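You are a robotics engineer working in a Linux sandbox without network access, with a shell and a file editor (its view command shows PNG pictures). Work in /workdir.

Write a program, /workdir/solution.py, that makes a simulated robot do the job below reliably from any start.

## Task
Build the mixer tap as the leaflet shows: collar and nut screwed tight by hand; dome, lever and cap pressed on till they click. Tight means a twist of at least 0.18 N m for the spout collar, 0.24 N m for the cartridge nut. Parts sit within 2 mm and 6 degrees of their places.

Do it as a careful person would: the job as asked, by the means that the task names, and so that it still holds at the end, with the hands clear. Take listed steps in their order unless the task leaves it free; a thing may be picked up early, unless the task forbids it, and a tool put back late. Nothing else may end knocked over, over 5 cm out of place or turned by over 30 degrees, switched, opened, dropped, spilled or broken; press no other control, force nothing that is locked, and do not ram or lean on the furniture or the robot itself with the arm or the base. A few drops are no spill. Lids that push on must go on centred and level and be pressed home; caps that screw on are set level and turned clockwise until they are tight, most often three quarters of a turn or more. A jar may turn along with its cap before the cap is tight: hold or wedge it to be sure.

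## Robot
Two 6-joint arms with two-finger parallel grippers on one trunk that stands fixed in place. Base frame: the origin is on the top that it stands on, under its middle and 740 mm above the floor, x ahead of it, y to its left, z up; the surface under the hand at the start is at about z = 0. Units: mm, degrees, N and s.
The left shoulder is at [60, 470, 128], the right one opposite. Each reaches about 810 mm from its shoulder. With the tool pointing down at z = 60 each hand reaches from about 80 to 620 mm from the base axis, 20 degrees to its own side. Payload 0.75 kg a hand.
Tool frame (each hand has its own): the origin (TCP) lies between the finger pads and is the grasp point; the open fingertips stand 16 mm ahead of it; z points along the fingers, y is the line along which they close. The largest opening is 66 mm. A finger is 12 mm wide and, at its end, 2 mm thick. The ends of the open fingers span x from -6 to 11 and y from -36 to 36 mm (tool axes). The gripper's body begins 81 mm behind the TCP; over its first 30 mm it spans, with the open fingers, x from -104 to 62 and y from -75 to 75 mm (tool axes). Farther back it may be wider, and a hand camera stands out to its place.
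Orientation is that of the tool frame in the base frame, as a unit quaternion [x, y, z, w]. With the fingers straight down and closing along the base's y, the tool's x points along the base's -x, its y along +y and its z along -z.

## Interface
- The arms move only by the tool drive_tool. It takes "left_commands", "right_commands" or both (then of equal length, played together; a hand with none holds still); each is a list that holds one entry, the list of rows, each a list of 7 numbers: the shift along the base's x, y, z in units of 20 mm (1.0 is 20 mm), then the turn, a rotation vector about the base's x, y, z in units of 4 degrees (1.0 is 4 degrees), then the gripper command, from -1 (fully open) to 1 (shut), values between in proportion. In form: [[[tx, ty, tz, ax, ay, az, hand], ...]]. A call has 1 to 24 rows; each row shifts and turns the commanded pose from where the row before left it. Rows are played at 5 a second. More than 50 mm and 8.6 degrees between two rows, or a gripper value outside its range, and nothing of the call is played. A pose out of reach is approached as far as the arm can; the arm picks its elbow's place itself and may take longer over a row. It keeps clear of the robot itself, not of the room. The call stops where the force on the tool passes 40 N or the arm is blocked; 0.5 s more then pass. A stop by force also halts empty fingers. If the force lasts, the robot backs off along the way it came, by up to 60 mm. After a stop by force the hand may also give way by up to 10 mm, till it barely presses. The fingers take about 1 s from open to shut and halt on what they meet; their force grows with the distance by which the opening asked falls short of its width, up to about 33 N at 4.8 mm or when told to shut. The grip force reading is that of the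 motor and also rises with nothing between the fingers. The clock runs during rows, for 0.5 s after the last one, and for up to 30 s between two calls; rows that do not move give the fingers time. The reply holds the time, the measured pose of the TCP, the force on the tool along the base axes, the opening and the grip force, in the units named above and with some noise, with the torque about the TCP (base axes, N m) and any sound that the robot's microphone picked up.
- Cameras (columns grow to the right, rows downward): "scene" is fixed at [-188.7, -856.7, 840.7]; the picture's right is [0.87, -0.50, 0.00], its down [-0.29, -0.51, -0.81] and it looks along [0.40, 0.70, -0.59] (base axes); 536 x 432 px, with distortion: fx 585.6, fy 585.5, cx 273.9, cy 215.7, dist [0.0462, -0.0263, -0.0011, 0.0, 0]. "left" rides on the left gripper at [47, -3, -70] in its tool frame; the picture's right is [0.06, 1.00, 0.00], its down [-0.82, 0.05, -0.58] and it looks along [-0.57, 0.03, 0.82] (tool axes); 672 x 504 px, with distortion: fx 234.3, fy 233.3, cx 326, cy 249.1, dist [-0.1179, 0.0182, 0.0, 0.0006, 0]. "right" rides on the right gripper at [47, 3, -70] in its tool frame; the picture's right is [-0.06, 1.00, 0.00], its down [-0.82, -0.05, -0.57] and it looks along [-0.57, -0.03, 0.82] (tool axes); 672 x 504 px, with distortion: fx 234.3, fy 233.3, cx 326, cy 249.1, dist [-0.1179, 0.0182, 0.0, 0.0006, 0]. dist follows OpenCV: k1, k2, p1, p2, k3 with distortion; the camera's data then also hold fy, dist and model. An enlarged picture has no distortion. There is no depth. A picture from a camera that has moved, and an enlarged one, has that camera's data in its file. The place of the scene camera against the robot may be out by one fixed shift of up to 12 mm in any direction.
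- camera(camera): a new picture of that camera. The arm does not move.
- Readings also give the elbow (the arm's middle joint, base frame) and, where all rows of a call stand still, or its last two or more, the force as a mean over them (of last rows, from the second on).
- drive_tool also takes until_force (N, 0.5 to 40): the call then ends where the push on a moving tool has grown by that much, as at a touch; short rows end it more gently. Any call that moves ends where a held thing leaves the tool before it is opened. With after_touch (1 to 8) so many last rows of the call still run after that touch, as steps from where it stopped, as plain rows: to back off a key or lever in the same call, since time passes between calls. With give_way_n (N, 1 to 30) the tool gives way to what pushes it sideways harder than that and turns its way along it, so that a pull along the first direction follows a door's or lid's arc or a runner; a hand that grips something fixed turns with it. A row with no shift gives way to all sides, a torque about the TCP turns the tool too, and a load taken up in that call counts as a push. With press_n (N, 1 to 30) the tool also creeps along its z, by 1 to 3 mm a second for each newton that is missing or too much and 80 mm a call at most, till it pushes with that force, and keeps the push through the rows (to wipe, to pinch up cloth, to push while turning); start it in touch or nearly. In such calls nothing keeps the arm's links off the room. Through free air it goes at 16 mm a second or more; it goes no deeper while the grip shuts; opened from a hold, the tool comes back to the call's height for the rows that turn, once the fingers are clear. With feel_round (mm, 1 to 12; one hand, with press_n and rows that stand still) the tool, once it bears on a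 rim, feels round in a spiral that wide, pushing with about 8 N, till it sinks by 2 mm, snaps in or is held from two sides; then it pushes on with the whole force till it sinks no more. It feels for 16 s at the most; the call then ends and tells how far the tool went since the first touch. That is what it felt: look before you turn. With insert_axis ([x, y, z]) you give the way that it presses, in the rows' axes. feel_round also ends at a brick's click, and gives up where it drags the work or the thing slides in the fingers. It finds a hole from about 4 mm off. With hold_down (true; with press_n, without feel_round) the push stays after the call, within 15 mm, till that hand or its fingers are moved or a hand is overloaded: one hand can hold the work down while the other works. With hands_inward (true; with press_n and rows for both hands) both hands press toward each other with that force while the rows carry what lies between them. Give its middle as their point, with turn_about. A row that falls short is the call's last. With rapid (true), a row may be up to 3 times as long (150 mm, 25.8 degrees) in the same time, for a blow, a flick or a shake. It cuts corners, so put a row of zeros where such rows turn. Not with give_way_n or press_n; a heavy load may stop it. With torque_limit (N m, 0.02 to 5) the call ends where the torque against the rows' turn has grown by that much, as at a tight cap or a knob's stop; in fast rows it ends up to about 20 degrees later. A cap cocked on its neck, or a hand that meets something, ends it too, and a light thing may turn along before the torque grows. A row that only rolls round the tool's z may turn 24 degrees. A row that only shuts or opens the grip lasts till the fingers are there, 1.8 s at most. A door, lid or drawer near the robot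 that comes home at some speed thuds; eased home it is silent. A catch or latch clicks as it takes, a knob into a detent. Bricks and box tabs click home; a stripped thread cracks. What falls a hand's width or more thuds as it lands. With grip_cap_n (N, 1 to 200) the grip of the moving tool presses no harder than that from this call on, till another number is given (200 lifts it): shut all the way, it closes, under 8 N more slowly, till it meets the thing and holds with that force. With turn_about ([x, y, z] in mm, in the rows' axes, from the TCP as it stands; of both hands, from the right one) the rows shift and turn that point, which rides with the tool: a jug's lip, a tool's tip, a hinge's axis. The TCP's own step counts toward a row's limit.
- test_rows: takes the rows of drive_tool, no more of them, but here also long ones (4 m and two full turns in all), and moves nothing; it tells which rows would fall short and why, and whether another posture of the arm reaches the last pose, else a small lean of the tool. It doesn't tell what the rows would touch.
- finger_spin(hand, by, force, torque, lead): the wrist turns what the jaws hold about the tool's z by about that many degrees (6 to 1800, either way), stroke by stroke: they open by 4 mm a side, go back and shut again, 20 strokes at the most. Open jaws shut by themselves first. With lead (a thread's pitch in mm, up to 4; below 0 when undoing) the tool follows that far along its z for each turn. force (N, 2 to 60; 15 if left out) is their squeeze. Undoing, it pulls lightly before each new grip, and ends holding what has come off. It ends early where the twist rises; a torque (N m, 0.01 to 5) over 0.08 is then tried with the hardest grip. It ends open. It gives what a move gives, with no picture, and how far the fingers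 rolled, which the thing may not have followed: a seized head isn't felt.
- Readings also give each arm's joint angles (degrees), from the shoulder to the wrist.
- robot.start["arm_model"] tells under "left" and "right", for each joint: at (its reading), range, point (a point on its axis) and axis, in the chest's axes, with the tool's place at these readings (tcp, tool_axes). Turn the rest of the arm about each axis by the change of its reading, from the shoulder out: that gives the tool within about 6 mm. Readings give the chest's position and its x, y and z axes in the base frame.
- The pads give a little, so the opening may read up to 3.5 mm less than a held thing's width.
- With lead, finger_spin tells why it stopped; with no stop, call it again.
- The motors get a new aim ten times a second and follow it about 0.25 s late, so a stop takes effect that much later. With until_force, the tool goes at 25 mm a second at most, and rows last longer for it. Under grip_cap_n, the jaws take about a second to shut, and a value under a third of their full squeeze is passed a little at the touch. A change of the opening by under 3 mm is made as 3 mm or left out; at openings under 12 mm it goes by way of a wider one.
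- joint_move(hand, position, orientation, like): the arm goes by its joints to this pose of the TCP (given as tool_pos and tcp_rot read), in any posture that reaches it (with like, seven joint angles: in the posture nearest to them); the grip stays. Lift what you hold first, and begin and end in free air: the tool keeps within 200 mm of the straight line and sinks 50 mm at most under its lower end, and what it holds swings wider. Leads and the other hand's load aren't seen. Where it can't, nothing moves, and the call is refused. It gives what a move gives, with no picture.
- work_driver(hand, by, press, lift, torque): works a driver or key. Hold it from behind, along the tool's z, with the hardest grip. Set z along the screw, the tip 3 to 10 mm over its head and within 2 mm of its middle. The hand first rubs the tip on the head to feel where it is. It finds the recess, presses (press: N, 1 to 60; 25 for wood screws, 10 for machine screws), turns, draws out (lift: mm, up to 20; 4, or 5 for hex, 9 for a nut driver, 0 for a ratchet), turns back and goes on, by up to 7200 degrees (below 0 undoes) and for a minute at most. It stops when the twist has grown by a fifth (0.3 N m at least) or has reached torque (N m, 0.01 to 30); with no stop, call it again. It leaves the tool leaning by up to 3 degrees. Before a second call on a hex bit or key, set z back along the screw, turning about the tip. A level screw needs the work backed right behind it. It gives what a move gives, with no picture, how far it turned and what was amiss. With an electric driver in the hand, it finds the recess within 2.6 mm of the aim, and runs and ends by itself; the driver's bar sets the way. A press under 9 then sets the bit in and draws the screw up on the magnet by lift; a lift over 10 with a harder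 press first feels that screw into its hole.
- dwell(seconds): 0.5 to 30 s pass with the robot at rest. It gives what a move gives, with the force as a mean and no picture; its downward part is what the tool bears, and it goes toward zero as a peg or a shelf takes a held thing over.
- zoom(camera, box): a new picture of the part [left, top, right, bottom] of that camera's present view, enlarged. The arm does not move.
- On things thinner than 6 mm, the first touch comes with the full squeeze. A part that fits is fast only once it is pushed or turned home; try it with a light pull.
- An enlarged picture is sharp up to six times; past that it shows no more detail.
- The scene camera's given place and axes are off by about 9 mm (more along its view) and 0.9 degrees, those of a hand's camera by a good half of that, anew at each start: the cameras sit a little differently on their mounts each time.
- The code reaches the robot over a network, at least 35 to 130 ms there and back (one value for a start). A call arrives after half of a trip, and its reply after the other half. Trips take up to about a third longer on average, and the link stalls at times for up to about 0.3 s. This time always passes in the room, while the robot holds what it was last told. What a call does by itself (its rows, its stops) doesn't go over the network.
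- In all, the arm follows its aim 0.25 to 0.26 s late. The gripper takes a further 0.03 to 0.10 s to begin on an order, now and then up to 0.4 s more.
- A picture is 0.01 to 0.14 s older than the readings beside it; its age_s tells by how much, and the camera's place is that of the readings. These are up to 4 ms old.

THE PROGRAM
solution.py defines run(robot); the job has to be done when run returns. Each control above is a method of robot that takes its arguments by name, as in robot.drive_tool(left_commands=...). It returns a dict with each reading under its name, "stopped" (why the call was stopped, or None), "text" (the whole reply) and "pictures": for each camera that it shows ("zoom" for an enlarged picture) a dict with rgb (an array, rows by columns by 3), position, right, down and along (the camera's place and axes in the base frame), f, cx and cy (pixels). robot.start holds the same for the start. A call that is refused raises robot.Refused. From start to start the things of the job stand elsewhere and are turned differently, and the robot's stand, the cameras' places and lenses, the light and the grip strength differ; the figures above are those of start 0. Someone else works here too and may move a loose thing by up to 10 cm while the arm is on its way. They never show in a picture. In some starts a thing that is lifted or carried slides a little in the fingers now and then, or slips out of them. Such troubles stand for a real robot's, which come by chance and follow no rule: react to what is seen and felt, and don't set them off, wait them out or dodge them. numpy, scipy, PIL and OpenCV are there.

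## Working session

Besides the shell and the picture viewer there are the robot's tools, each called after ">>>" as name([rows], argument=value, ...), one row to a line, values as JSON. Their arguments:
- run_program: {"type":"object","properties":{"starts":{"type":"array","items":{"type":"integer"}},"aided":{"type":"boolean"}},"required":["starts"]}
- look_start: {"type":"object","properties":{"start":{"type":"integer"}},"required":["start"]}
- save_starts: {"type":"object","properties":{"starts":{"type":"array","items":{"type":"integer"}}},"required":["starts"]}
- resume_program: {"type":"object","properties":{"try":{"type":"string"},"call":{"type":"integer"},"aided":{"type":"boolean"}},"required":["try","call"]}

Start 0 reads:
time_s: 0.0
left_tool_pos: [309.8, 169.3, 243.8]
left_tcp_rot: [0.003, 1.0, 0.006, -0.005]
left_contact_force: [-0.1, -0.4, 0.1]
left_wrist_torque: [0.01, 0.0, 0.0]
left_opening: 65.9
left_grasp_force: 0.1
left_joint angles: [50.2, 6.8, 0.0, 78.5, 0.0, 95.6, 50.0]
left_elbow: [121.1, 397.1, 419.0]
right_tool_pos: [325.8, -133.7, 243.5]
right_tcp_rot: [-0.002, 1.0, -0.005, -0.005]
right_contact_force: [0.1, -0.9, -0.1]
right_wrist_torque: [0.01, 0.01, -0.01]
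right_opening: 65.9
right_grasp_force: 0.0
right_joint angles: [51.6, 14.9, 0.0, 67.3, 0.1, 98.7, 51.4]
right_elbow: [143.8, -364.1, 402.9]
chest position: [-0.0, -0.1, 128.2]
chest axes: [[1.0, -0.0004, 0.0], [0.0004, 1.0, 0.0], [0.0, 0.0, 1.0]]
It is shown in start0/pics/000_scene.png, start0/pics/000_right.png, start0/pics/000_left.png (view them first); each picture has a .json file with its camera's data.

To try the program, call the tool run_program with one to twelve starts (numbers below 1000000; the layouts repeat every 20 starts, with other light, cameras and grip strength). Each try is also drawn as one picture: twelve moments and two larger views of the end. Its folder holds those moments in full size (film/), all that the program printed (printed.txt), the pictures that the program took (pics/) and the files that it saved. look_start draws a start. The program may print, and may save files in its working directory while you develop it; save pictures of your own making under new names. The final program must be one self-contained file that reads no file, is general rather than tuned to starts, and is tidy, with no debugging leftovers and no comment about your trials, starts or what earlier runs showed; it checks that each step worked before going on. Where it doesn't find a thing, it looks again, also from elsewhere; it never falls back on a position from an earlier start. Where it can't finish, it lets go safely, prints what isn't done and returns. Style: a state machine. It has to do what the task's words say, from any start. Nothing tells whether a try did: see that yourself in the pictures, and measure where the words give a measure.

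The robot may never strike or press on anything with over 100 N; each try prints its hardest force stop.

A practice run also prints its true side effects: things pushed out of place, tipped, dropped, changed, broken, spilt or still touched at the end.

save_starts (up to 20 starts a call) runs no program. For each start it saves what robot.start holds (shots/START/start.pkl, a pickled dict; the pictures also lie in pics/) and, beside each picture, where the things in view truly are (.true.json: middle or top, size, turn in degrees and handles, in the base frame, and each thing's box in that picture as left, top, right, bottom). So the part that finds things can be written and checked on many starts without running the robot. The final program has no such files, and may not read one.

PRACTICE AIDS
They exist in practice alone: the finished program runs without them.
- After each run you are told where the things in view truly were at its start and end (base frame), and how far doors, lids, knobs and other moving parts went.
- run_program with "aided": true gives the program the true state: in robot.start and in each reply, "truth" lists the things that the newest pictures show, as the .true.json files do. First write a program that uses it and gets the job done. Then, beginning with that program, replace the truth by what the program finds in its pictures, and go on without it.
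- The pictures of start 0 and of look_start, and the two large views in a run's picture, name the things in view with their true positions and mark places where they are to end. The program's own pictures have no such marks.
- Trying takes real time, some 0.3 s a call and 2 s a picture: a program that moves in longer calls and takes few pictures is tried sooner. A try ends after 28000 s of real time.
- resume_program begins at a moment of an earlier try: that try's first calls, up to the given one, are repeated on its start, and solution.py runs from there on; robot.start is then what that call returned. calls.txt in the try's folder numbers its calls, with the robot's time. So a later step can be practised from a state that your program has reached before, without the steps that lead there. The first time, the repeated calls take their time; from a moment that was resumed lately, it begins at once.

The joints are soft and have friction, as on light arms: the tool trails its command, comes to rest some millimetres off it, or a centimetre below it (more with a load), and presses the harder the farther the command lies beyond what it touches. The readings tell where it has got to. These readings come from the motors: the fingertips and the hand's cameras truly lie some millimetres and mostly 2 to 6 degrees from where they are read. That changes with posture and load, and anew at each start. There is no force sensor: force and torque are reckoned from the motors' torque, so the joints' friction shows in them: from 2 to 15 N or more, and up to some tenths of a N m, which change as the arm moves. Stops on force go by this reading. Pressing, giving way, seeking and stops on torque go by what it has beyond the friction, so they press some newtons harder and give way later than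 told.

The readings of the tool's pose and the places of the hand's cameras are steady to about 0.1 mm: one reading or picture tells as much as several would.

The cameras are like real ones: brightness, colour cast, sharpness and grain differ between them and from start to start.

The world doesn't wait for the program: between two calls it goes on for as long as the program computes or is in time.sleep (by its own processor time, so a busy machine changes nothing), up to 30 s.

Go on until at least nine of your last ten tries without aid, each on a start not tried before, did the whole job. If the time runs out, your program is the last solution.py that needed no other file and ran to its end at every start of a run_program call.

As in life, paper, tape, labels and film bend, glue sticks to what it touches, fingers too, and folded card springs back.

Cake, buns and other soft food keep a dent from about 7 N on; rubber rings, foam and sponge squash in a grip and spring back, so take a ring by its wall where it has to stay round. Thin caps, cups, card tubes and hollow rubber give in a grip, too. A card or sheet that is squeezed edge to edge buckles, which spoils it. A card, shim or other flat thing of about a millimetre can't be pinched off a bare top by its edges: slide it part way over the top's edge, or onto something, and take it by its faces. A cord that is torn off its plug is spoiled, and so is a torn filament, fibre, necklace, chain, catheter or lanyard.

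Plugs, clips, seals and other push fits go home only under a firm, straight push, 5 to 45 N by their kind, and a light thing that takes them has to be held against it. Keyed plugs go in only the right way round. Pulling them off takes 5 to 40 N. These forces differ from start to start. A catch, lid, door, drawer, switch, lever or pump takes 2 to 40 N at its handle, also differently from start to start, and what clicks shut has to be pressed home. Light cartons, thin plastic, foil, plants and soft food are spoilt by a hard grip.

```bash
cd /workdir; ls -laR . | head -50; cat start0/pics/*.json; nproc; free -g; python3 -c "import cv2,scipy,numpy;print(cv2.__version__,scipy.__version__,numpy.__version__)"; pip list 2>/dev/null
```

```text
.:
total 16
drwxr-xr-x  4 agent agent 4096 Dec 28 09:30 .
drwxr-xr-x 22 root  root  4096 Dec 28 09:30 ..
drwxr-xr-x  2 agent agent 4096 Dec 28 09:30 pics
drwxr-xr-x  3 agent agent 4096 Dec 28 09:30 start0

./pics:
total 8
drwxr-xr-x 2 agent agent 4096 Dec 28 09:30 .
drwxr-xr-x 4 agent agent 4096 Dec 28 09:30 ..

./start0:
total 12
drwxr-xr-x 3 agent agent 4096 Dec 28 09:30 .
drwxr-xr-x 4 agent agent 4096 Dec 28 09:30 ..
drwxr-xr-x 2 agent agent 4096 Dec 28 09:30 pics

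./start0/pics:
total 1268
drwxr-xr-x 2 agent agent   4096 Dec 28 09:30 .
drwxr-xr-x 3 agent agent   4096 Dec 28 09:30 ..
-rw-r--r-- 1 agent agent    269 Jan  1  1970 000_left.json
-rw-r--r-- 1 agent agent 438617 Jan  1  1970 000_left.png
-rw-r--r-- 1 agent agent    273 Jan  1  1970 000_right.json
-rw-r--r-- 1 agent agent 465527 Jan  1  1970 000_right.png
-rw-r--r-- 1 agent agent    273 Jan  1  1970 000_scene.json
-rw-r--r-- 1 agent agent 367481 Jan  1  1970 000_scene.png
{"position": [263.4, 165.9, 313.3], "right": [-0.0559, 0.9984, 0.0097], "down": [0.8221, 0.0406, 0.5679], "along": [0.5666, 0.0397, -0.823], "f": 234.3, "cx": 326.0, "cy": 249.1, "fy": 233.3, "dist": [-0.1179, 0.0182, 0.0, 0.0006, 0], "model": "radial", "age_s": 0.092}{"position": [279.8, -130.3, 313.8], "right": [0.0553, 0.9983, -0.0136], "down": [0.8227, -0.0379, 0.5673], "along": [0.5659, -0.0426, -0.8234], "f": 234.3, "cx": 326.0, "cy": 249.1, "fy": 233.3, "dist": [-0.1179, 0.0182, 0.0, 0.0006, 0], "model": "radial", "age_s": 0.111}{"position": [-188.7, -856.7, 840.7], "right": [0.8681, -0.4965, 0.0], "down": [-0.2908, -0.5084, -0.8105], "along": [0.4024, 0.7036, -0.5857], "f": 585.6, "cx": 273.9, "cy": 215.7, "fy": 585.5, "dist": [0.0462, -0.0263, -0.0011, 0.0, 0], "model": "radial", "age_s": 0.099}2
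               total        used        free      shared  buff/cache   available
Mem:               3           0           3           0           0           3
Swap:              0           0           0
4.12.0 1.16.1 2.3.5
```

View /workdir/start0/pics/000_scene.png

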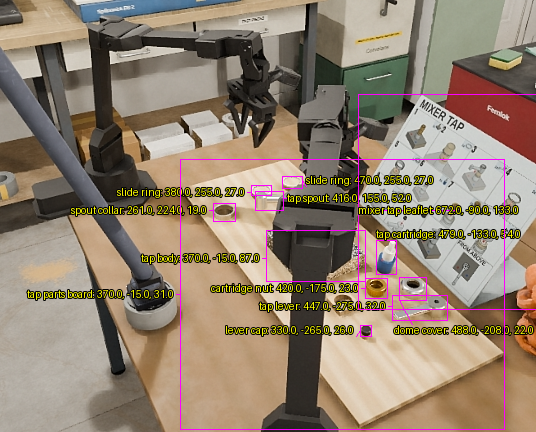

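View /workdir/start0/pics/000_right.png

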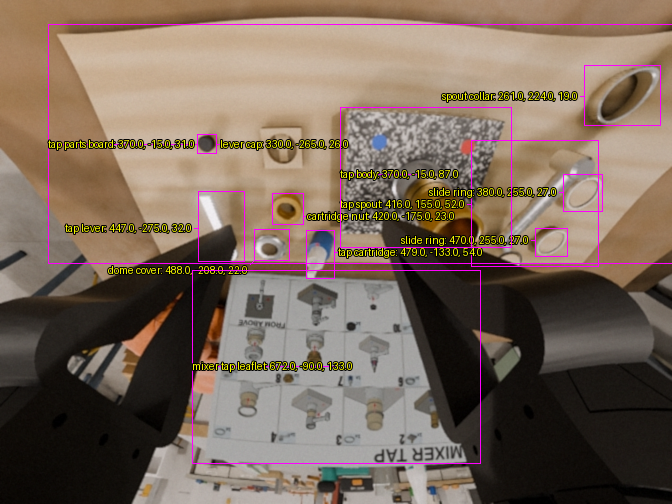

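View /workdir/start0/pics/000_left.png

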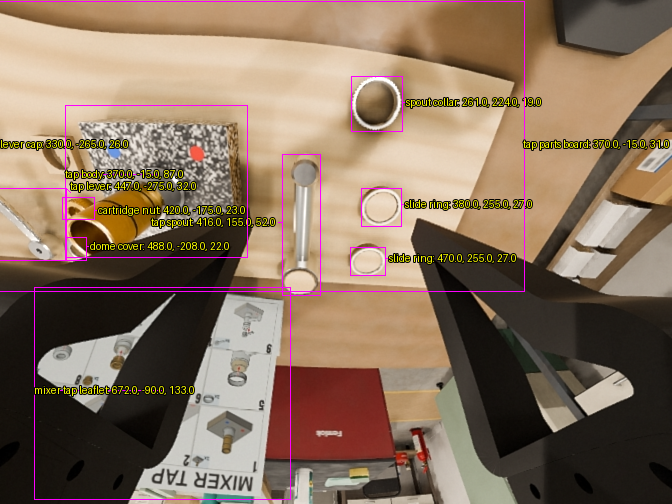

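>>> save_starts(starts=[0,1,2,3,4,5,6,7,8,9,10,11,12,13,14,15,16,17,18,19])

```text
shots/0: start.pkl, pics/000_scene.true.json, pics/000_right.true.json, pics/000_left.true.json
shots/1: start.pkl, pics/000_scene.true.json, pics/000_right.true.json, pics/000_left.true.json
shots/2: start.pkl, pics/000_scene.true.json, pics/000_right.true.json, pics/000_left.true.json
shots/3: start.pkl, pics/000_scene.true.json, pics/000_right.true.json, pics/000_left.true.json
shots/4: start.pkl, pics/000_scene.true.json, pics/000_right.true.json, pics/000_left.true.json
shots/5: start.pkl, pics/000_scene.true.json, pics/000_right.true.json, pics/000_left.true.json
shots/6: start.pkl, pics/000_scene.true.json, pics/000_right.true.json, pics/000_left.true.json
shots/7: start.pkl, pics/000_scene.true.json, pics/000_right.true.json, pics/000_left.true.json
shots/8: start.pkl, pics/000_scene.true.json, pics/000_right.true.json, pics/000_left.true.json
shots/9: start.pkl, pics/000_scene.true.json, pics/000_right.true.json, pics/000_left.true.json
shots/10: start.pkl, pics/000_scene.true.json, pics/000_right.true.json, pics/000_left.true.json
shots/11: start.pkl, pics/000_scene.true.json, pics/000_right.true.json, pics/000_left.true.json
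shots/12: start.pkl, pics/000_scene.true.json, pics/000_right.true.json, pics/000_left.true.json
shots/13: start.pkl, pics/000_scene.true.json, pics/000_right.true.json, pics/000_left.true.json
shots/14: start.pkl, pics/000_scene.true.json, pics/000_right.true.json, pics/000_left.true.json
shots/15: start.pkl, pics/000_scene.true.json, pics/000_right.true.json, pics/000_left.true.json
shots/16: start.pkl, pics/000_scene.true.json, pics/000_right.true.json, pics/000_left.true.json
shots/17: start.pkl, pics/000_scene.true.json, pics/000_right.true.json, pics/000_left.true.json
shots/18: start.pkl, pics/000_scene.true.json, pics/000_right.true.json, pics/000_left.true.json
shots/19: start.pkl, pics/000_scene.true.json, pics/000_right.true.json, pics/000_left.true.json
```

```bash
cd /workdir; ls shots/0 shots/0/pics; cat shots/0/pics/000_scene.true.json; echo; python3 -c "
import pickle
d=pickle.load(open('shots/0/start.pkl','rb'))
for k,v in d.items():
    if k=='pictures':
        for c,p in v.items(): print(c,{a:(b if a!='rgb' else b.shape) for a,b in p.items()})
    else: print(k,repr(v))
"
```

```text
shots/0:
pics
start.pkl

shots/0/pics:
000_left.json
000_left.png
000_left.true.json
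000_right.json
000_right.png
000_right.true.json
000_scene.json
000_scene.png
000_scene.true.json
{"time_s": 0.0, "things": [{"name": "slide ring", "centre": [470.0, 255.0, 27.0], "size": [52.0, 52.0, 5.0], "yaw": 180.0, "tilt": 0, "foot_top_z": [24.0, 29.0], "box": [282, 176, 302, 188]}, {"name": "tap spout", "centre": [416.0, 155.0, 52.0], "size": [52.0, 200.0, 84.0], "yaw": -90.0, "tilt": 2, "foot_top_z": [7.0, 98.0], "box": [255, 191, 283, 210]}, {"name": "slide ring", "centre": [380.0, 255.0, 27.0], "size": [52.0, 52.0, 5.0], "yaw": 180.0, "tilt": 0, "foot_top_z": [24.0, 29.0], "box": [251, 185, 271, 195]}, {"name": "tap cartridge", "centre": [479.0, -133.0, 54.0], "size": [35.0, 35.0, 87.0], "yaw": 5.0, "tilt": 10, "foot_top_z": [8.0, 100.0], "box": [376, 240, 396, 274]}, {"name": "spout collar", "centre": [261.0, 224.0, 19.0], "size": [52.0, 52.0, 14.0], "yaw": 115.0, "tilt": 0, "foot_top_z": [12.0, 26.0], "box": [213, 203, 235, 221]}, {"name": "cartridge nut", "centre": [420.0, -175.0, 23.0], "size": [41.0, 41.0, 22.0], "yaw": -90.0, "tilt": 0, "foot_top_z": [12.0, 34.0], "box": [365, 278, 387, 298]}, {"name": "dome cover", "centre": [488.0, -208.0, 22.0], "size": [52.0, 52.0, 20.0], "yaw": -101.0, "tilt": 0, "foot_top_z": [12.0, 32.0], "box": [399, 277, 426, 300]}, {"name": "tap lever", "centre": [447.0, -275.0, 32.0], "size": [38.0, 122.0, 41.0], "yaw": -90.0, "tilt": 2, "foot_top_z": [8.0, 55.0], "box": [392, 295, 447, 320]}, {"name": "lever cap", "centre": [330.0, -265.0, 26.0], "size": [19.0, 19.0, 14.0], "yaw": -90.0, "tilt": 0, "foot_top_z": [19.0, 34.0], "box": [360, 325, 371, 336]}, {"name": "tap body", "centre": [370.0, -15.0, 87.0], "size": [170.0, 150.0, 151.0], "yaw": -90.0, "tilt": 0, "foot_top_z": [12.0, 163.0], "box": [266, 230, 365, 281]}, {"name":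 "tap parts board", "centre": [370.0, -15.0, 31.0], "size": [800.0, 320.0, 62.0], "yaw": -90.0, "tilt": 0, "foot_top_z": [0.0, 62.0], "box": [180, 159, 504, 429]}, {"name": "mixer tap leaflet", "centre": [672.0, -90.0, 133.0], "size": [420.0, 193.0, 265.0], "yaw": -93.0, "tilt": 0, "foot_top_z": [0.0, 265.0], "box": [358, 94, 551, 309]}]}
stopped None
text 'time_s: 0.0\nleft_tool_pos: [309.8, 169.3, 243.8]\nleft_tcp_rot: [0.003, 1.0, 0.006, -0.005]\nleft_contact_force: [-0.1, -0.4, 0.1]\nleft_wrist_torque: [0.01, 0.0, 0.0]\nleft_opening: 65.9\nleft_grasp_force: 0.1\nleft_joint angles: [50.2, 6.8, 0.0, 78.5, 0.0, 95.6, 50.0]\nleft_elbow: [121.1, 397.1, 419.0]\nright_tool_pos: [325.8, -133.7, 243.5]\nright_tcp_rot: [-0.002, 1.0, -0.005, -0.005]\nright_contact_force: [0.1, -0.9, -0.1]\nright_wrist_torque: [0.01, 0.01, -0.01]\nright_opening: 65.9\nright_grasp_force: 0.0\nright_joint angles: [51.6, 14.9, 0.0, 67.3, 0.1, 98.7, 51.4]\nright_elbow: [143.8, -364.1, 402.9]\nchest position: [-0.0, -0.1, 128.2]\nchest axes: [[1.0, -0.0004, 0.0], [0.0004, 1.0, 0.0], [0.0, 0.0, 1.0]]'
time_s 0.0
left_tool_pos [309.8, 169.3, 243.8]
left_tcp_rot [0.003, 1.0, 0.006, -0.005]
left_contact_force [-0.1, -0.4, 0.1]
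left_wrist_torque [0.01, 0.0, 0.0]
left_opening 65.9
left_grasp_force 0.1
left_joint angles [50.2, 6.8, 0.0, 78.5, 0.0, 95.6, 50.0]
left_elbow [121.1, 397.1, 419.0]
right_tool_pos [325.8, -133.7, 243.5]
right_tcp_rot [-0.002, 1.0, -0.005, -0.005]
right_contact_force [0.1, -0.9, -0.1]
right_wrist_torque [0.01, 0.01, -0.01]
right_opening 65.9
right_grasp_force 0.0
right_joint angles [51.6, 14.9, 0.0, 67.3, 0.1, 98.7, 51.4]
right_elbow [143.8, -364.1, 402.9]
chest position [-0.0, -0.1, 128.2]
chest axes [[1.0, -0.0004, 0.0], [0.0004, 1.0, 0.0], [0.0, 0.0, 1.0]]
scene {'position': array([-188.7, -856.7,  840.7]), 'right': array([ 0.8681, -0.4965,  0.    ]), 'down': array([-0.2908, -0.5084, -0.8105]), 'along': array([ 0.4024,  0.7036, -0.5857]), 'f': 585.6, 'cx': 273.9, 'cy': 215.7, 'fy': 585.5, 'dist': array([ 0.0462, -0.0263, -0.0011,  0.    ,  0.    ]), 'model': 'radial', 'age_s': 0.099, 'rgb': (432, 536, 3)}
right {'position': array([ 279.8, -130.3,  313.8]), 'right': array([ 0.0553,  0.9983, -0.0136]), 'down': array([ 0.8227, -0.0379,  0.5673]), 'along': array([ 0.5659, -0.0426, -0.8234]), 'f': 234.3, 'cx': 326.0, 'cy': 249.1, 'fy': 233.3, 'dist': array([-0.1179,  0.0182,  0.    ,  0.0006,  0.    ]), 'model': 'radial', 'age_s': 0.111, 'rgb': (504, 672, 3)}
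left {'position': array([263.4, 165.9, 313.3]), 'right': array([-0.0559,  0.9984,  0.0097]), 'down': array([0.8221, 0.0406, 0.5679]), 'along': array([ 0.5666,  0.0397, -0.823 ]), 'f': 234.3, 'cx': 326.0, 'cy': 249.1, 'fy': 233.3, 'dist': array([-0.1179,  0.0182,  0.    ,  0.0006,  0.    ]), 'model': 'radial', 'age_s': 0.092, 'rgb': (504, 672, 3)}
arm_model {'left': {'at': [50.25, 6.81, 0.0, 78.47, 0.03, 95.62, 49.96], 'range': [[-175.0, 175.0], [-104.0, 70.0], [0.0, 0.0], [2.0, 178.0], [-175.0, 175.0], [-105.0, 126.0], [-175.0, 175.0]], 'point': [[60.0, 470.0, -48.0], [60.0, 470.0, 0.0], [60.0, 470.0, 0.0], [120.6, 397.2, 290.9], [248.0, 243.9, 307.3], [311.8, 167.3, 315.5], [310.7, 168.5, 210.8]], 'axis': [[0.0, 0.0, -1.0], [0.7688, 0.6395, 0.0], [0.0, 0.0, 0.0], [0.7688, 0.6395, 0.0], [-0.6373, 0.7662, -0.0823], [0.7688, 0.6394, -0.0005], [0.0105, -0.0117, 0.9999]], 'slides': [False, False, False, False, False, False, False], 'tcp': [309.7, 169.7, 115.8], 'tool_axes': [[-0.9999, 0.0042, 0.0097], [0.0044, 0.9999, 0.0117], [-0.0097, 0.0117, -0.9999]]}, 'right': {'at': [51.62, 14.91, 0.0, 67.31, 0.12, 98.67, 51.38], 'range': [[-175.0, 175.0], [-104.0, 70.0], [0.0, 0.0], [2.0, 178.0], [-175.0, 175.0], [-105.0, 126.0], [-175.0, 175.0]], 'point': [[60.0, -470.0, -48.0], [60.0, -470.0, 0.0], [60.0, -470.0, 0.0], [143.7, -364.4, 274.6], [266.7, -209.0, 301.7], [328.2, -131.3, 315.2], [327.0, -132.5, 210.5]], 'axis': [[0.0, 0.0, 1.0], [-0.784, 0.6208, 0.0], [0.0, 0.0, 0.0], [-0.784, 0.6208, 0.0], [0.6151, 0.7768, 0.1353], [-0.7841, 0.6206, 0.0021], [-0.0114, -0.0109, -0.9999]], 'slides': [False, False, False, False, False, False, False], 'tcp': [326.0, -133.5, 115.5], 'tool_axes': [[-0.9999, -0.0038, 0.0106], [-0.0039, 0.9999, -0.0109], [-0.0106, -0.0109, -0.9999]]}}
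```

```bash
cd /workdir; python3 -c "
import json,glob
for s in range(20):
    th={}
    L=[]
    for c in ['scene','left','right']:
        for t in json.load(open(f'shots/{s}/pics/000_{c}.true.json'))['things']:
            k=(t['name'],tuple(t['centre']))
            th[k]=t
    print('---',s)
    for k in sorted(th):
        t=th[k]; print('  ',t['name'],t['centre'],t['size'],t['yaw'],t['tilt'],t['foot_top_z'],{a:b for a,b in t.items() if a not in ('name','centre','size','yaw','tilt','foot_top_z','box')} or '')
"
```

```text
--- 0
   cartridge nut [420.0, -175.0, 23.0] [41.0, 41.0, 22.0] -90.0 0 [12.0, 34.0] 
   dome cover [488.0, -208.0, 22.0] [52.0, 52.0, 20.0] -101.0 0 [12.0, 32.0] 
   lever cap [330.0, -265.0, 26.0] [19.0, 19.0, 14.0] -90.0 0 [19.0, 34.0] 
   mixer tap leaflet [672.0, -90.0, 133.0] [420.0, 193.0, 265.0] -93.0 0 [0.0, 265.0] 
   slide ring [380.0, 255.0, 27.0] [52.0, 52.0, 5.0] 180.0 0 [24.0, 29.0] 
   slide ring [470.0, 255.0, 27.0] [52.0, 52.0, 5.0] 180.0 0 [24.0, 29.0] 
   spout collar [261.0, 224.0, 19.0] [52.0, 52.0, 14.0] 115.0 0 [12.0, 26.0] 
   tap body [370.0, -15.0, 87.0] [170.0, 150.0, 151.0] -90.0 0 [12.0, 163.0] 
   tap cartridge [479.0, -133.0, 54.0] [35.0, 35.0, 87.0] 5.0 10 [8.0, 100.0] 
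   tap lever [447.0, -275.0, 32.0] [38.0, 122.0, 41.0] -90.0 2 [8.0, 55.0] 
   tap parts board [370.0, -15.0, 31.0] [800.0, 320.0, 62.0] -90.0 0 [0.0, 62.0] 
   tap spout [416.0, 155.0, 52.0] [52.0, 200.0, 84.0] -90.0 2 [7.0, 98.0] 
--- 1
   cartridge nut [513.0, -136.0, 23.0] [41.0, 41.0, 22.0] -76.0 0 [12.0, 34.0] 
   dome cover [520.0, -211.0, 22.0] [52.0, 52.0, 20.0] 83.0 0 [12.0, 32.0] 
   lever cap [330.0, -265.0, 26.0] [19.0, 19.0, 14.0] -90.0 0 [19.0, 34.0] 
   mixer tap leaflet [684.0, 42.0, 133.0] [420.0, 193.0, 265.0] -86.0 0 [0.0, 265.0] 
   slide ring [380.0, 255.0, 27.0] [52.0, 52.0, 5.0] 180.0 0 [24.0, 29.0] 
   slide ring [470.0, 255.0, 27.0] [52.0, 52.0, 5.0] 180.0 0 [24.0, 29.0] 
   spout collar [275.0, 241.0, 19.0] [52.0, 52.0, 14.0] 136.0 0 [12.0, 26.0] 
   tap body [370.0, -15.0, 87.0] [170.0, 150.0, 151.0] -90.0 0 [12.0, 163.0] 
   tap cartridge [495.0, -1.0, 54.0] [35.0, 35.0, 87.0] -107.0 10 [8.0, 100.0] 
   tap lever [447.0, -275.0, 32.0] [38.0, 122.0, 41.0] -90.0 2 [8.0, 55.0] 
   tap parts board [370.0, -15.0, 31.0] [800.0, 320.0, 62.0] -90.0 0 [0.0, 62.0] 
   tap spout [416.0, 155.0, 52.0] [52.0, 200.0, 84.0] -90.0 2 [7.0, 98.0] 
--- 2
   cartridge nut [420.0, -211.0, 23.0] [41.0, 41.0, 22.0] 131.0 0 [12.0, 34.0] 
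   dome cover [528.0, -195.0, 22.0] [52.0, 52.0, 20.0] -160.0 0 [12.0, 32.0] 
   lever cap [330.0, -265.0, 26.0] [19.0, 19.0, 14.0] -90.0 0 [19.0, 34.0] 
   mixer tap leaflet [690.0, -10.0, 133.0] [420.0, 193.0, 265.0] -88.0 0 [0.0, 265.0] 
   slide ring [380.0, 255.0, 27.0] [52.0, 52.0, 5.0] 180.0 0 [24.0, 29.0] 
   slide ring [470.0, 255.0, 27.0] [52.0, 52.0, 5.0] 180.0 0 [24.0, 29.0] 
   spout collar [205.0, 202.0, 17.0] [52.0, 52.0, 14.0] -40.0 26 [-5.0, 40.0] 
   tap body [370.0, -15.0, 87.0] [170.0, 150.0, 151.0] -90.0 0 [12.0, 163.0] 
   tap cartridge [521.0, 68.0, 54.0] [35.0, 35.0, 87.0] 40.0 10 [8.0, 100.0] 
   tap lever [447.0, -275.0, 32.0] [38.0, 122.0, 41.0] -90.0 2 [8.0, 55.0] 
   tap parts board [370.0, -15.0, 31.0] [800.0, 320.0, 62.0] -90.0 0 [0.0, 62.0] 
   tap spout [416.0, 155.0, 52.0] [52.0, 200.0, 84.0] -90.0 2 [7.0, 98.0] 
--- 3
   cartridge nut [420.0, -225.0, 23.0] [41.0, 41.0, 22.0] -90.0 0 [12.0, 34.0] 
   dome cover [535.0, -211.0, 21.0] [52.0, 52.0, 20.0] 164.0 27 [-3.0, 44.0] 
   lever cap [330.0, -315.0, 26.0] [19.0, 19.0, 14.0] -90.0 0 [19.0, 34.0] 
   mixer tap leaflet [680.0, -92.0, 133.0] [420.0, 193.0, 265.0] -91.0 0 [0.0, 265.0] 
   slide ring [380.0, 205.0, 27.0] [52.0, 52.0, 5.0] 180.0 0 [24.0, 29.0] 
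   slide ring [470.0, 205.0, 27.0] [52.0, 52.0, 5.0] 180.0 0 [24.0, 29.0] 
   spout collar [260.0, 177.0, 19.0] [52.0, 52.0, 14.0] -70.0 0 [12.0, 26.0] 
   tap body [370.0, -65.0, 87.0] [170.0, 150.0, 151.0] -90.0 0 [12.0, 163.0] 
   tap cartridge [516.0, -16.0, 54.0] [35.0, 35.0, 87.0] 54.0 10 [8.0, 100.0] 
   tap lever [447.0, -325.0, 32.0] [38.0, 122.0, 41.0] -90.0 2 [8.0, 55.0] 
   tap parts board [370.0, -65.0, 31.0] [800.0, 320.0, 62.0] -90.0 0 [0.0, 62.0] 
   tap spout [416.0, 105.0, 52.0] [52.0, 200.0, 84.0] -90.0 2 [7.0, 98.0] 
--- 4
   cartridge nut [420.0, -175.0, 23.0] [41.0, 41.0, 22.0] -90.0 0 [12.0, 34.0] 
   dome cover [512.0, -4.0, 22.0] [52.0, 52.0, 20.0] 78.0 0 [12.0, 32.0] 
   lever cap [330.0, -265.0, 26.0] [19.0, 19.0, 14.0] -90.0 0 [19.0, 34.0] 
   mixer tap leaflet [658.0, 11.0, 133.0] [420.0, 193.0, 265.0] -89.0 0 [0.0, 265.0] 
   slide ring [380.0, 255.0, 27.0] [52.0, 52.0, 5.0] 180.0 0 [24.0, 29.0] 
   slide ring [470.0, 255.0, 27.0] [52.0, 52.0, 5.0] 180.0 0 [24.0, 29.0] 
   spout collar [195.0, 209.0, 15.0] [52.0, 52.0, 14.0] -99.0 18 [-1.0, 30.0] 
   tap body [370.0, -15.0, 87.0] [170.0, 150.0, 151.0] -90.0 0 [12.0, 163.0] 
   tap cartridge [340.0, -175.0, 56.0] [35.0, 35.0, 87.0] -90.0 0 [12.0, 99.0] 
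   tap lever [447.0, -275.0, 32.0] [38.0, 122.0, 41.0] -90.0 2 [8.0, 55.0] 
   tap parts board [370.0, -15.0, 31.0] [800.0, 320.0, 62.0] -90.0 0 [0.0, 62.0] 
   tap spout [416.0, 155.0, 52.0] [52.0, 200.0, 84.0] -90.0 2 [7.0, 98.0] 
--- 5
   cartridge nut [510.0, -129.0, 23.0] [41.0, 41.0, 22.0] -177.0 0 [12.0, 34.0] 
   dome cover [399.0, -193.0, 22.0] [52.0, 52.0, 20.0] -83.0 0 [12.0, 32.0] 
   lever cap [330.0, -315.0, 26.0] [19.0, 19.0, 14.0] -90.0 0 [19.0, 34.0] 
   mixer tap leaflet [694.0, 30.0, 133.0] [420.0, 193.0, 265.0] -96.0 0 [0.0, 265.0] 
   slide ring [380.0, 205.0, 27.0] [52.0, 52.0, 5.0] 180.0 0 [24.0, 29.0] 
   slide ring [470.0, 205.0, 27.0] [52.0, 52.0, 5.0] 180.0 0 [24.0, 29.0] 
   spout collar [170.0, 71.0, 7.0] [52.0, 52.0, 14.0] -57.0 0 [0.0, 14.0] 
   tap body [370.0, -65.0, 87.0] [170.0, 150.0, 151.0] -90.0 0 [12.0, 163.0] 
   tap cartridge [596.0, -263.0, 17.0] [35.0, 35.0, 87.0] 91.0 90 [-7.0, 41.0] 
   tap lever [447.0, -325.0, 32.0] [38.0, 122.0, 41.0] -90.0 2 [8.0, 55.0] 
   tap parts board [370.0, -65.0, 31.0] [800.0, 320.0, 62.0] -90.0 0 [0.0, 62.0] 
   tap spout [416.0, 105.0, 52.0] [52.0, 200.0, 84.0] -90.0 2 [7.0, 98.0] 
--- 6
   cartridge nut [523.0, -108.0, 23.0] [41.0, 41.0, 22.0] -40.0 0 [12.0, 34.0] 
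   dome cover [432.0, -190.0, 22.0] [52.0, 52.0, 20.0] 135.0 0 [12.0, 32.0] 
   lever cap [330.0, -265.0, 26.0] [19.0, 19.0, 14.0] -90.0 0 [19.0, 34.0] 
   mixer tap leaflet [670.0, 0.0, 133.0] [420.0, 193.0, 265.0] -89.0 0 [0.0, 265.0] 
   slide ring [380.0, 255.0, 27.0] [52.0, 52.0, 5.0] 180.0 0 [24.0, 29.0] 
   slide ring [470.0, 255.0, 27.0] [52.0, 52.0, 5.0] 180.0 0 [24.0, 29.0] 
   spout collar [199.0, 218.0, 15.0] [52.0, 52.0, 14.0] 134.0 20 [-4.0, 34.0] 
   tap body [370.0, -15.0, 87.0] [170.0, 150.0, 151.0] -90.0 0 [12.0, 163.0] 
   tap cartridge [340.0, -175.0, 56.0] [35.0, 35.0, 87.0] -90.0 0 [12.0, 99.0] 
   tap lever [447.0, -275.0, 32.0] [38.0, 122.0, 41.0] -90.0 2 [8.0, 55.0] 
   tap parts board [370.0, -15.0, 31.0] [800.0, 320.0, 62.0] -90.0 0 [0.0, 62.0] 
   tap spout [416.0, 155.0, 52.0] [52.0, 200.0, 84.0] -90.0 2 [7.0, 98.0] 
--- 7
   cartridge nut [391.0, -165.0, 23.0] [41.0, 41.0, 22.0] 39.0 0 [12.0, 34.0] 
   dome cover [535.0, -162.0, 21.0] [52.0, 52.0, 20.0] -111.0 26 [-4.0, 45.0] 
   lever cap [330.0, -265.0, 26.0] [19.0, 19.0, 14.0] -90.0 0 [19.0, 34.0] 
   mixer tap leaflet [693.0, -27.0, 133.0] [420.0, 193.0, 265.0] -89.0 0 [0.0, 265.0] 
   slide ring [380.0, 255.0, 27.0] [52.0, 52.0, 5.0] 180.0 0 [24.0, 29.0] 
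   slide ring [470.0, 255.0, 27.0] [52.0, 52.0, 5.0] 180.0 0 [24.0, 29.0] 
   spout collar [212.0, 221.0, 19.0] [52.0, 52.0, 14.0] 177.0 0 [12.0, 26.0] 
   tap body [370.0, -15.0, 87.0] [170.0, 150.0, 151.0] -90.0 0 [12.0, 163.0] 
   tap cartridge [585.0, -49.0, 35.0] [35.0, 35.0, 87.0] 137.0 59 [-9.0, 78.0] 
   tap lever [447.0, -275.0, 32.0] [38.0, 122.0, 41.0] -90.0 2 [8.0, 55.0] 
   tap parts board [370.0, -15.0, 31.0] [800.0, 320.0, 62.0] -90.0 0 [0.0, 62.0] 
   tap spout [416.0, 155.0, 52.0] [52.0, 200.0, 84.0] -90.0 2 [7.0, 98.0] 
--- 8
   cartridge nut [383.0, -160.0, 23.0] [41.0, 41.0, 22.0] 69.0 2 [12.0, 35.0] 
   dome cover [524.0, -124.0, 22.0] [52.0, 52.0, 20.0] -78.0 0 [12.0, 32.0] 
   lever cap [330.0, -265.0, 26.0] [19.0, 19.0, 14.0] -90.0 0 [19.0, 34.0] 
   mixer tap leaflet [690.0, -15.0, 133.0] [420.0, 193.0, 265.0] -90.0 0 [0.0, 265.0] 
   slide ring [380.0, 255.0, 27.0] [52.0, 52.0, 5.0] 180.0 0 [24.0, 29.0] 
   slide ring [470.0, 255.0, 27.0] [52.0, 52.0, 5.0] 180.0 0 [24.0, 29.0] 
   spout collar [187.0, 201.0, 13.0] [52.0, 52.0, 14.0] 60.0 15 [-2.0, 29.0] 
   tap body [370.0, -15.0, 87.0] [170.0, 150.0, 151.0] -90.0 0 [12.0, 163.0] 
   tap cartridge [551.0, 23.0, 17.0] [35.0, 35.0, 87.0] 5.0 90 [-7.0, 41.0] 
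   tap lever [447.0, -275.0, 32.0] [38.0, 122.0, 41.0] -90.0 2 [8.0, 55.0] 
   tap parts board [370.0, -15.0, 31.0] [800.0, 320.0, 62.0] -90.0 0 [0.0, 62.0] 
   tap spout [416.0, 155.0, 52.0] [52.0, 200.0, 84.0] -90.0 2 [7.0, 98.0] 
--- 9
   cartridge nut [519.0, -67.0, 23.0] [41.0, 41.0, 22.0] -35.0 0 [12.0, 34.0] 
   dome cover [485.0, -207.0, 22.0] [52.0, 52.0, 20.0] 47.0 0 [12.0, 32.0] 
   lever cap [330.0, -265.0, 26.0] [19.0, 19.0, 14.0] -90.0 0 [19.0, 34.0] 
   mixer tap leaflet [682.0, -1.0, 133.0] [420.0, 193.0, 265.0] -93.0 0 [0.0, 265.0] 
   slide ring [380.0, 255.0, 27.0] [52.0, 52.0, 5.0] 180.0 0 [24.0, 29.0] 
   slide ring [470.0, 255.0, 27.0] [52.0, 52.0, 5.0] 180.0 0 [24.0, 29.0] 
   spout collar [199.0, 205.0, 15.0] [52.0, 52.0, 14.0] -14.0 20 [-2.0, 33.0] 
   tap body [370.0, -15.0, 87.0] [170.0, 150.0, 151.0] -90.0 0 [12.0, 163.0] 
   tap cartridge [416.0, -213.0, 54.0] [35.0, 35.0, 87.0] 84.0 10 [8.0, 100.0] 
   tap lever [447.0, -275.0, 32.0] [38.0, 122.0, 41.0] -90.0 2 [8.0, 55.0] 
   tap parts board [370.0, -15.0, 31.0] [800.0, 320.0, 62.0] -90.0 0 [0.0, 62.0] 
   tap spout [416.0, 155.0, 52.0] [52.0, 200.0, 84.0] -90.0 2 [7.0, 98.0] 
--- 10
   cartridge nut [527.0, -126.0, 23.0] [41.0, 41.0, 22.0] -16.0 0 [12.0, 34.0] 
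   dome cover [509.0, -17.0, 22.0] [52.0, 52.0, 20.0] -90.0 0 [12.0, 32.0] 
   lever cap [330.0, -265.0, 26.0] [19.0, 19.0, 14.0] -90.0 0 [19.0, 34.0] 
   mixer tap leaflet [678.0, 34.0, 133.0] [420.0, 193.0, 265.0] -93.0 0 [0.0, 265.0] 
   slide ring [380.0, 255.0, 27.0] [52.0, 52.0, 5.0] 180.0 0 [24.0, 29.0] 
   slide ring [470.0, 255.0, 27.0] [52.0, 52.0, 5.0] 180.0 0 [24.0, 29.0] 
   spout collar [222.0, 200.0, 19.0] [52.0, 52.0, 14.0] -28.0 0 [12.0, 26.0] 
   tap body [370.0, -15.0, 87.0] [170.0, 150.0, 151.0] -90.0 0 [12.0, 163.0] 
   tap cartridge [340.0, -175.0, 56.0] [35.0, 35.0, 87.0] -90.0 0 [12.0, 99.0] 
   tap lever [447.0, -275.0, 32.0] [38.0, 122.0, 41.0] -90.0 2 [8.0, 55.0] 
   tap parts board [370.0, -15.0, 31.0] [800.0, 320.0, 62.0] -90.0 0 [0.0, 62.0] 
   tap spout [416.0, 155.0, 52.0] [52.0, 200.0, 84.0] -90.0 2 [7.0, 98.0] 
--- 11
   cartridge nut [469.0, -146.0, 23.0] [41.0, 41.0, 22.0] 95.0 0 [12.0, 34.0] 
   dome cover [525.0, -44.0, 22.0] [52.0, 52.0, 20.0] 72.0 0 [12.0, 32.0] 
   lever cap [330.0, -265.0, 26.0] [19.0, 19.0, 14.0] -90.0 0 [19.0, 34.0] 
   mixer tap leaflet [687.0, -1.0, 133.0] [420.0, 193.0, 265.0] -88.0 0 [0.0, 265.0] 
   slide ring [380.0, 255.0, 27.0] [52.0, 52.0, 5.0] 180.0 0 [24.0, 29.0] 
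   slide ring [470.0, 255.0, 27.0] [52.0, 52.0, 5.0] 180.0 0 [24.0, 29.0] 
   spout collar [285.0, 258.0, 19.0] [52.0, 52.0, 14.0] 78.0 0 [12.0, 26.0] 
   tap body [370.0, -15.0, 87.0] [170.0, 150.0, 151.0] -90.0 0 [12.0, 163.0] 
   tap cartridge [340.0, -175.0, 56.0] [35.0, 35.0, 87.0] -90.0 0 [12.0, 99.0] 
   tap lever [601.0, -277.0, 11.0] [38.0, 122.0, 41.0] 104.0 22 [-32.0, 53.0] 
   tap parts board [370.0, -15.0, 31.0] [800.0, 320.0, 62.0] -90.0 0 [0.0, 62.0] 
   tap spout [416.0, 155.0, 52.0] [52.0, 200.0, 84.0] -90.0 2 [7.0, 98.0] 
--- 12
   cartridge nut [496.0, -92.0, 23.0] [41.0, 41.0, 22.0] -19.0 0 [12.0, 34.0] 
   dome cover [543.0, -208.0, 18.0] [52.0, 52.0, 20.0] 159.0 19 [-2.0, 39.0] 
   lever cap [330.0, -265.0, 26.0] [19.0, 19.0, 14.0] -90.0 0 [19.0, 34.0] 
   mixer tap leaflet [690.0, -15.0, 133.0] [420.0, 193.0, 265.0] -90.0 0 [0.0, 265.0] 
   slide ring [380.0, 255.0, 27.0] [52.0, 52.0, 5.0] 180.0 0 [24.0, 29.0] 
   slide ring [470.0, 255.0, 27.0] [52.0, 52.0, 5.0] 180.0 0 [24.0, 29.0] 
   spout collar [203.0, 148.0, 17.0] [52.0, 52.0, 14.0] 13.0 23 [-2.0, 35.0] 
   tap body [370.0, -15.0, 87.0] [170.0, 150.0, 151.0] -90.0 0 [12.0, 163.0] 
   tap cartridge [362.0, -212.0, 54.0] [35.0, 35.0, 87.0] -148.0 10 [8.0, 100.0] 
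   tap lever [447.0, -275.0, 32.0] [38.0, 122.0, 41.0] -90.0 2 [8.0, 55.0] 
   tap parts board [370.0, -15.0, 31.0] [800.0, 320.0, 62.0] -90.0 0 [0.0, 62.0] 
   tap spout [416.0, 155.0, 52.0] [52.0, 200.0, 84.0] -90.0 2 [7.0, 98.0] 
--- 13
   cartridge nut [420.0, -175.0, 23.0] [41.0, 41.0, 22.0] -90.0 0 [12.0, 34.0] 
   dome cover [499.0, -140.0, 22.0] [52.0, 52.0, 20.0] -11.0 0 [12.0, 32.0] 
   lever cap [330.0, -265.0, 26.0] [19.0, 19.0, 14.0] -90.0 0 [19.0, 34.0] 
   mixer tap leaflet [706.0, 83.0, 133.0] [420.0, 193.0, 265.0] -79.0 0 [0.0, 265.0] 
   slide ring [380.0, 255.0, 27.0] [52.0, 52.0, 5.0] 180.0 0 [24.0, 29.0] 
   slide ring [470.0, 255.0, 27.0] [52.0, 52.0, 5.0] 180.0 0 [24.0, 29.0] 
   spout collar [202.0, 233.0, 16.0] [52.0, 52.0, 14.0] 42.0 22 [-4.0, 37.0] 
   tap body [370.0, -15.0, 87.0] [170.0, 150.0, 151.0] -90.0 0 [12.0, 163.0] 
   tap cartridge [340.0, -175.0, 56.0] [35.0, 35.0, 87.0] -90.0 0 [12.0, 99.0] 
   tap lever [447.0, -275.0, 32.0] [38.0, 122.0, 41.0] -90.0 2 [8.0, 55.0] 
   tap parts board [370.0, -15.0, 31.0] [800.0, 320.0, 62.0] -90.0 0 [0.0, 62.0] 
   tap spout [416.0, 155.0, 52.0] [52.0, 200.0, 84.0] -90.0 2 [7.0, 98.0] 
--- 14
   cartridge nut [385.0, -174.0, 23.0] [41.0, 41.0, 22.0] -97.0 0 [12.0, 34.0] 
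   dome cover [460.0, -156.0, 22.0] [52.0, 52.0, 20.0] -123.0 0 [12.0, 32.0] 
   lever cap [330.0, -265.0, 26.0] [19.0, 19.0, 14.0] -90.0 0 [19.0, 34.0] 
   mixer tap leaflet [680.0, 62.0, 133.0] [420.0, 193.0, 265.0] -87.0 0 [0.0, 265.0] 
   slide ring [380.0, 255.0, 27.0] [52.0, 52.0, 5.0] 180.0 0 [24.0, 29.0] 
   slide ring [470.0, 255.0, 27.0] [52.0, 52.0, 5.0] 180.0 0 [24.0, 29.0] 
   spout collar [174.0, 159.0, 7.0] [52.0, 52.0, 14.0] -50.0 0 [0.0, 14.0] 
   tap body [370.0, -15.0, 87.0] [170.0, 150.0, 151.0] -90.0 0 [12.0, 163.0] 
   tap cartridge [499.0, 88.0, 54.0] [35.0, 35.0, 87.0] -98.0 10 [8.0, 100.0] 
   tap lever [447.0, -275.0, 31.0] [38.0, 122.0, 41.0] -90.0 3 [8.0, 55.0] 
   tap parts board [370.0, -15.0, 31.0] [800.0, 320.0, 62.0] -90.0 0 [0.0, 62.0] 
   tap spout [416.0, 155.0, 52.0] [52.0, 200.0, 84.0] -90.0 2 [7.0, 98.0] 
--- 15
   cartridge nut [406.0, -202.0, 23.0] [41.0, 41.0, 22.0] -19.0 0 [12.0, 34.0] 
   dome cover [509.0, -40.0, 22.0] [52.0, 52.0, 20.0] -121.0 0 [12.0, 32.0] 
   lever cap [330.0, -265.0, 26.0] [19.0, 19.0, 14.0] -90.0 0 [19.0, 34.0] 
   mixer tap leaflet [671.0, 13.0, 133.0] [420.0, 193.0, 265.0] -90.0 0 [0.0, 265.0] 
   slide ring [380.0, 255.0, 27.0] [52.0, 52.0, 5.0] 180.0 0 [24.0, 29.0] 
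   slide ring [470.0, 255.0, 27.0] [52.0, 52.0, 5.0] 180.0 0 [24.0, 29.0] 
   spout collar [225.0, 136.0, 19.0] [52.0, 52.0, 14.0] -166.0 0 [12.0, 26.0] 
   tap body [370.0, -15.0, 87.0] [170.0, 150.0, 151.0] -90.0 0 [12.0, 163.0] 
   tap cartridge [509.0, -184.0, 54.0] [35.0, 35.0, 87.0] -164.0 10 [8.0, 100.0] 
   tap lever [447.0, -275.0, 32.0] [38.0, 122.0, 41.0] -90.0 2 [8.0, 55.0] 
   tap parts board [370.0, -15.0, 31.0] [800.0, 320.0, 62.0] -90.0 0 [0.0, 62.0] 
   tap spout [416.0, 155.0, 52.0] [52.0, 200.0, 84.0] -90.0 2 [7.0, 98.0] 
--- 16
   cartridge nut [514.0, -107.0, 23.0] [41.0, 41.0, 22.0] 21.0 0 [12.0, 34.0] 
   dome cover [449.0, -200.0, 22.0] [52.0, 52.0, 20.0] 159.0 0 [12.0, 32.0] 
   lever cap [330.0, -265.0, 26.0] [19.0, 19.0, 14.0] -90.0 0 [19.0, 34.0] 
   mixer tap leaflet [672.0, 17.0, 133.0] [420.0, 193.0, 265.0] -88.0 0 [0.0, 265.0] 
   slide ring [380.0, 255.0, 27.0] [52.0, 52.0, 5.0] 180.0 0 [24.0, 29.0] 
   slide ring [470.0, 255.0, 27.0] [52.0, 52.0, 5.0] 180.0 0 [24.0, 29.0] 
   spout collar [270.0, 193.0, 19.0] [52.0, 52.0, 14.0] 12.0 0 [12.0, 26.0] 
   tap body [370.0, -15.0, 87.0] [170.0, 150.0, 151.0] -90.0 0 [12.0, 163.0] 
   tap cartridge [523.0, -182.0, 53.0] [35.0, 35.0, 87.0] -78.0 9 [7.0, 100.0] 
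   tap lever [447.0, -275.0, 32.0] [38.0, 122.0, 41.0] -90.0 2 [8.0, 55.0] 
   tap parts board [370.0, -15.0, 31.0] [800.0, 320.0, 62.0] -90.0 0 [0.0, 62.0] 
   tap spout [416.0, 155.0, 52.0] [52.0, 200.0, 84.0] -90.0 2 [7.0, 98.0] 
--- 17
   cartridge nut [413.0, -270.0, 23.0] [41.0, 41.0, 22.0] 174.0 0 [12.0, 34.0] 
   dome cover [508.0, -120.0, 22.0] [52.0, 52.0, 20.0] -14.0 0 [12.0, 32.0] 
   lever cap [330.0, -315.0, 26.0] [19.0, 19.0, 14.0] -90.0 0 [19.0, 34.0] 
   mixer tap leaflet [683.0, 50.0, 133.0] [420.0, 193.0, 265.0] -85.0 0 [0.0, 265.0] 
   slide ring [380.0, 205.0, 27.0] [52.0, 52.0, 5.0] 180.0 0 [24.0, 29.0] 
   slide ring [470.0, 205.0, 27.0] [52.0, 52.0, 5.0] 180.0 0 [24.0, 29.0] 
   spout collar [186.0, 125.0, 13.0] [52.0, 52.0, 14.0] -111.0 14 [-2.0, 28.0] 
   tap body [370.0, -65.0, 87.0] [170.0, 150.0, 151.0] -90.0 0 [12.0, 163.0] 
   tap cartridge [619.0, -202.0, 18.0] [35.0, 35.0, 87.0] 85.0 90 [-7.0, 42.0] 
   tap lever [447.0, -325.0, 32.0] [38.0, 122.0, 41.0] -90.0 2 [8.0, 55.0] 
   tap parts board [370.0, -65.0, 31.0] [800.0, 320.0, 62.0] -90.0 0 [0.0, 62.0] 
   tap spout [416.0, 105.0, 52.0] [52.0, 200.0, 84.0] -90.0 2 [7.0, 98.0] 
--- 18
   cartridge nut [396.0, -147.0, 23.0] [41.0, 41.0, 22.0] -14.0 0 [12.0, 34.0] 
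   dome cover [524.0, -125.0, 22.0] [52.0, 52.0, 20.0] -147.0 0 [12.0, 32.0] 
   lever cap [330.0, -265.0, 26.0] [19.0, 19.0, 14.0] -90.0 0 [19.0, 34.0] 
   mixer tap leaflet [691.0, -2.0, 133.0] [420.0, 193.0, 265.0] -91.0 0 [0.0, 265.0] 
   slide ring [380.0, 255.0, 27.0] [52.0, 52.0, 5.0] 180.0 0 [24.0, 29.0] 
   slide ring [470.0, 255.0, 27.0] [52.0, 52.0, 5.0] 180.0 0 [24.0, 29.0] 
   spout collar [259.0, 189.0, 19.0] [52.0, 52.0, 14.0] 28.0 0 [12.0, 26.0] 
   tap body [370.0, -15.0, 87.0] [170.0, 150.0, 151.0] -90.0 0 [12.0, 163.0] 
   tap cartridge [345.0, -213.0, 54.0] [35.0, 35.0, 87.0] 178.0 10 [8.0, 100.0] 
   tap lever [447.0, -275.0, 32.0] [38.0, 122.0, 41.0] -90.0 2 [8.0, 55.0] 
   tap parts board [370.0, -15.0, 31.0] [800.0, 320.0, 62.0] -90.0 0 [0.0, 62.0] 
   tap spout [416.0, 155.0, 52.0] [52.0, 200.0, 84.0] -90.0 2 [7.0, 98.0] 
--- 19
   cartridge nut [507.0, -104.0, 23.0] [41.0, 41.0, 22.0] -46.0 0 [12.0, 34.0] 
   dome cover [498.0, -251.0, 22.0] [52.0, 52.0, 20.0] -124.0 0 [12.0, 32.0] 
   lever cap [330.0, -315.0, 26.0] [19.0, 19.0, 14.0] -90.0 0 [19.0, 34.0] 
   mixer tap leaflet [688.0, -68.0, 133.0] [420.0, 193.0, 265.0] -91.0 0 [0.0, 265.0] 
   slide ring [380.0, 205.0, 27.0] [52.0, 52.0, 5.0] 180.0 0 [24.0, 29.0] 
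   slide ring [470.0, 205.0, 27.0] [52.0, 52.0, 5.0] 180.0 0 [24.0, 29.0] 
   spout collar [268.0, 197.0, 19.0] [52.0, 52.0, 14.0] 13.0 0 [12.0, 26.0] 
   tap body [370.0, -65.0, 87.0] [170.0, 150.0, 151.0] -90.0 0 [12.0, 163.0] 
   tap cartridge [424.0, -238.0, 54.0] [35.0, 35.0, 87.0] -167.0 10 [8.0, 100.0] 
   tap lever [447.0, -325.0, 32.0] [38.0, 122.0, 41.0] -90.0 2 [8.0, 55.0] 
   tap parts board [370.0, -65.0, 31.0] [800.0, 320.0, 62.0] -90.0 0 [0.0, 62.0] 
   tap spout [416.0, 105.0, 52.0] [52.0, 200.0, 84.0] -90.0 2 [7.0, 98.0] 
```

```bash
cd /workdir; mkdir -p v; python3 -c "
import cv2,numpy as np
for c in ['scene','left','right']:
  for part in range(2):
    ims=[cv2.imread(f'shots/{s}/pics/000_{c}.png') for s in range(part*10,part*10+10)]
    ims=[cv2.resize(i,(500,390)) for i in ims]+[np.zeros((390,500,3),np.uint8)]*2
    cv2.imwrite(f'v/{c}{part}.png',np.vstack([np.hstack(ims[i*4:i*4+4]) for i in range(3)]))
"
```

```text
(no output)
```

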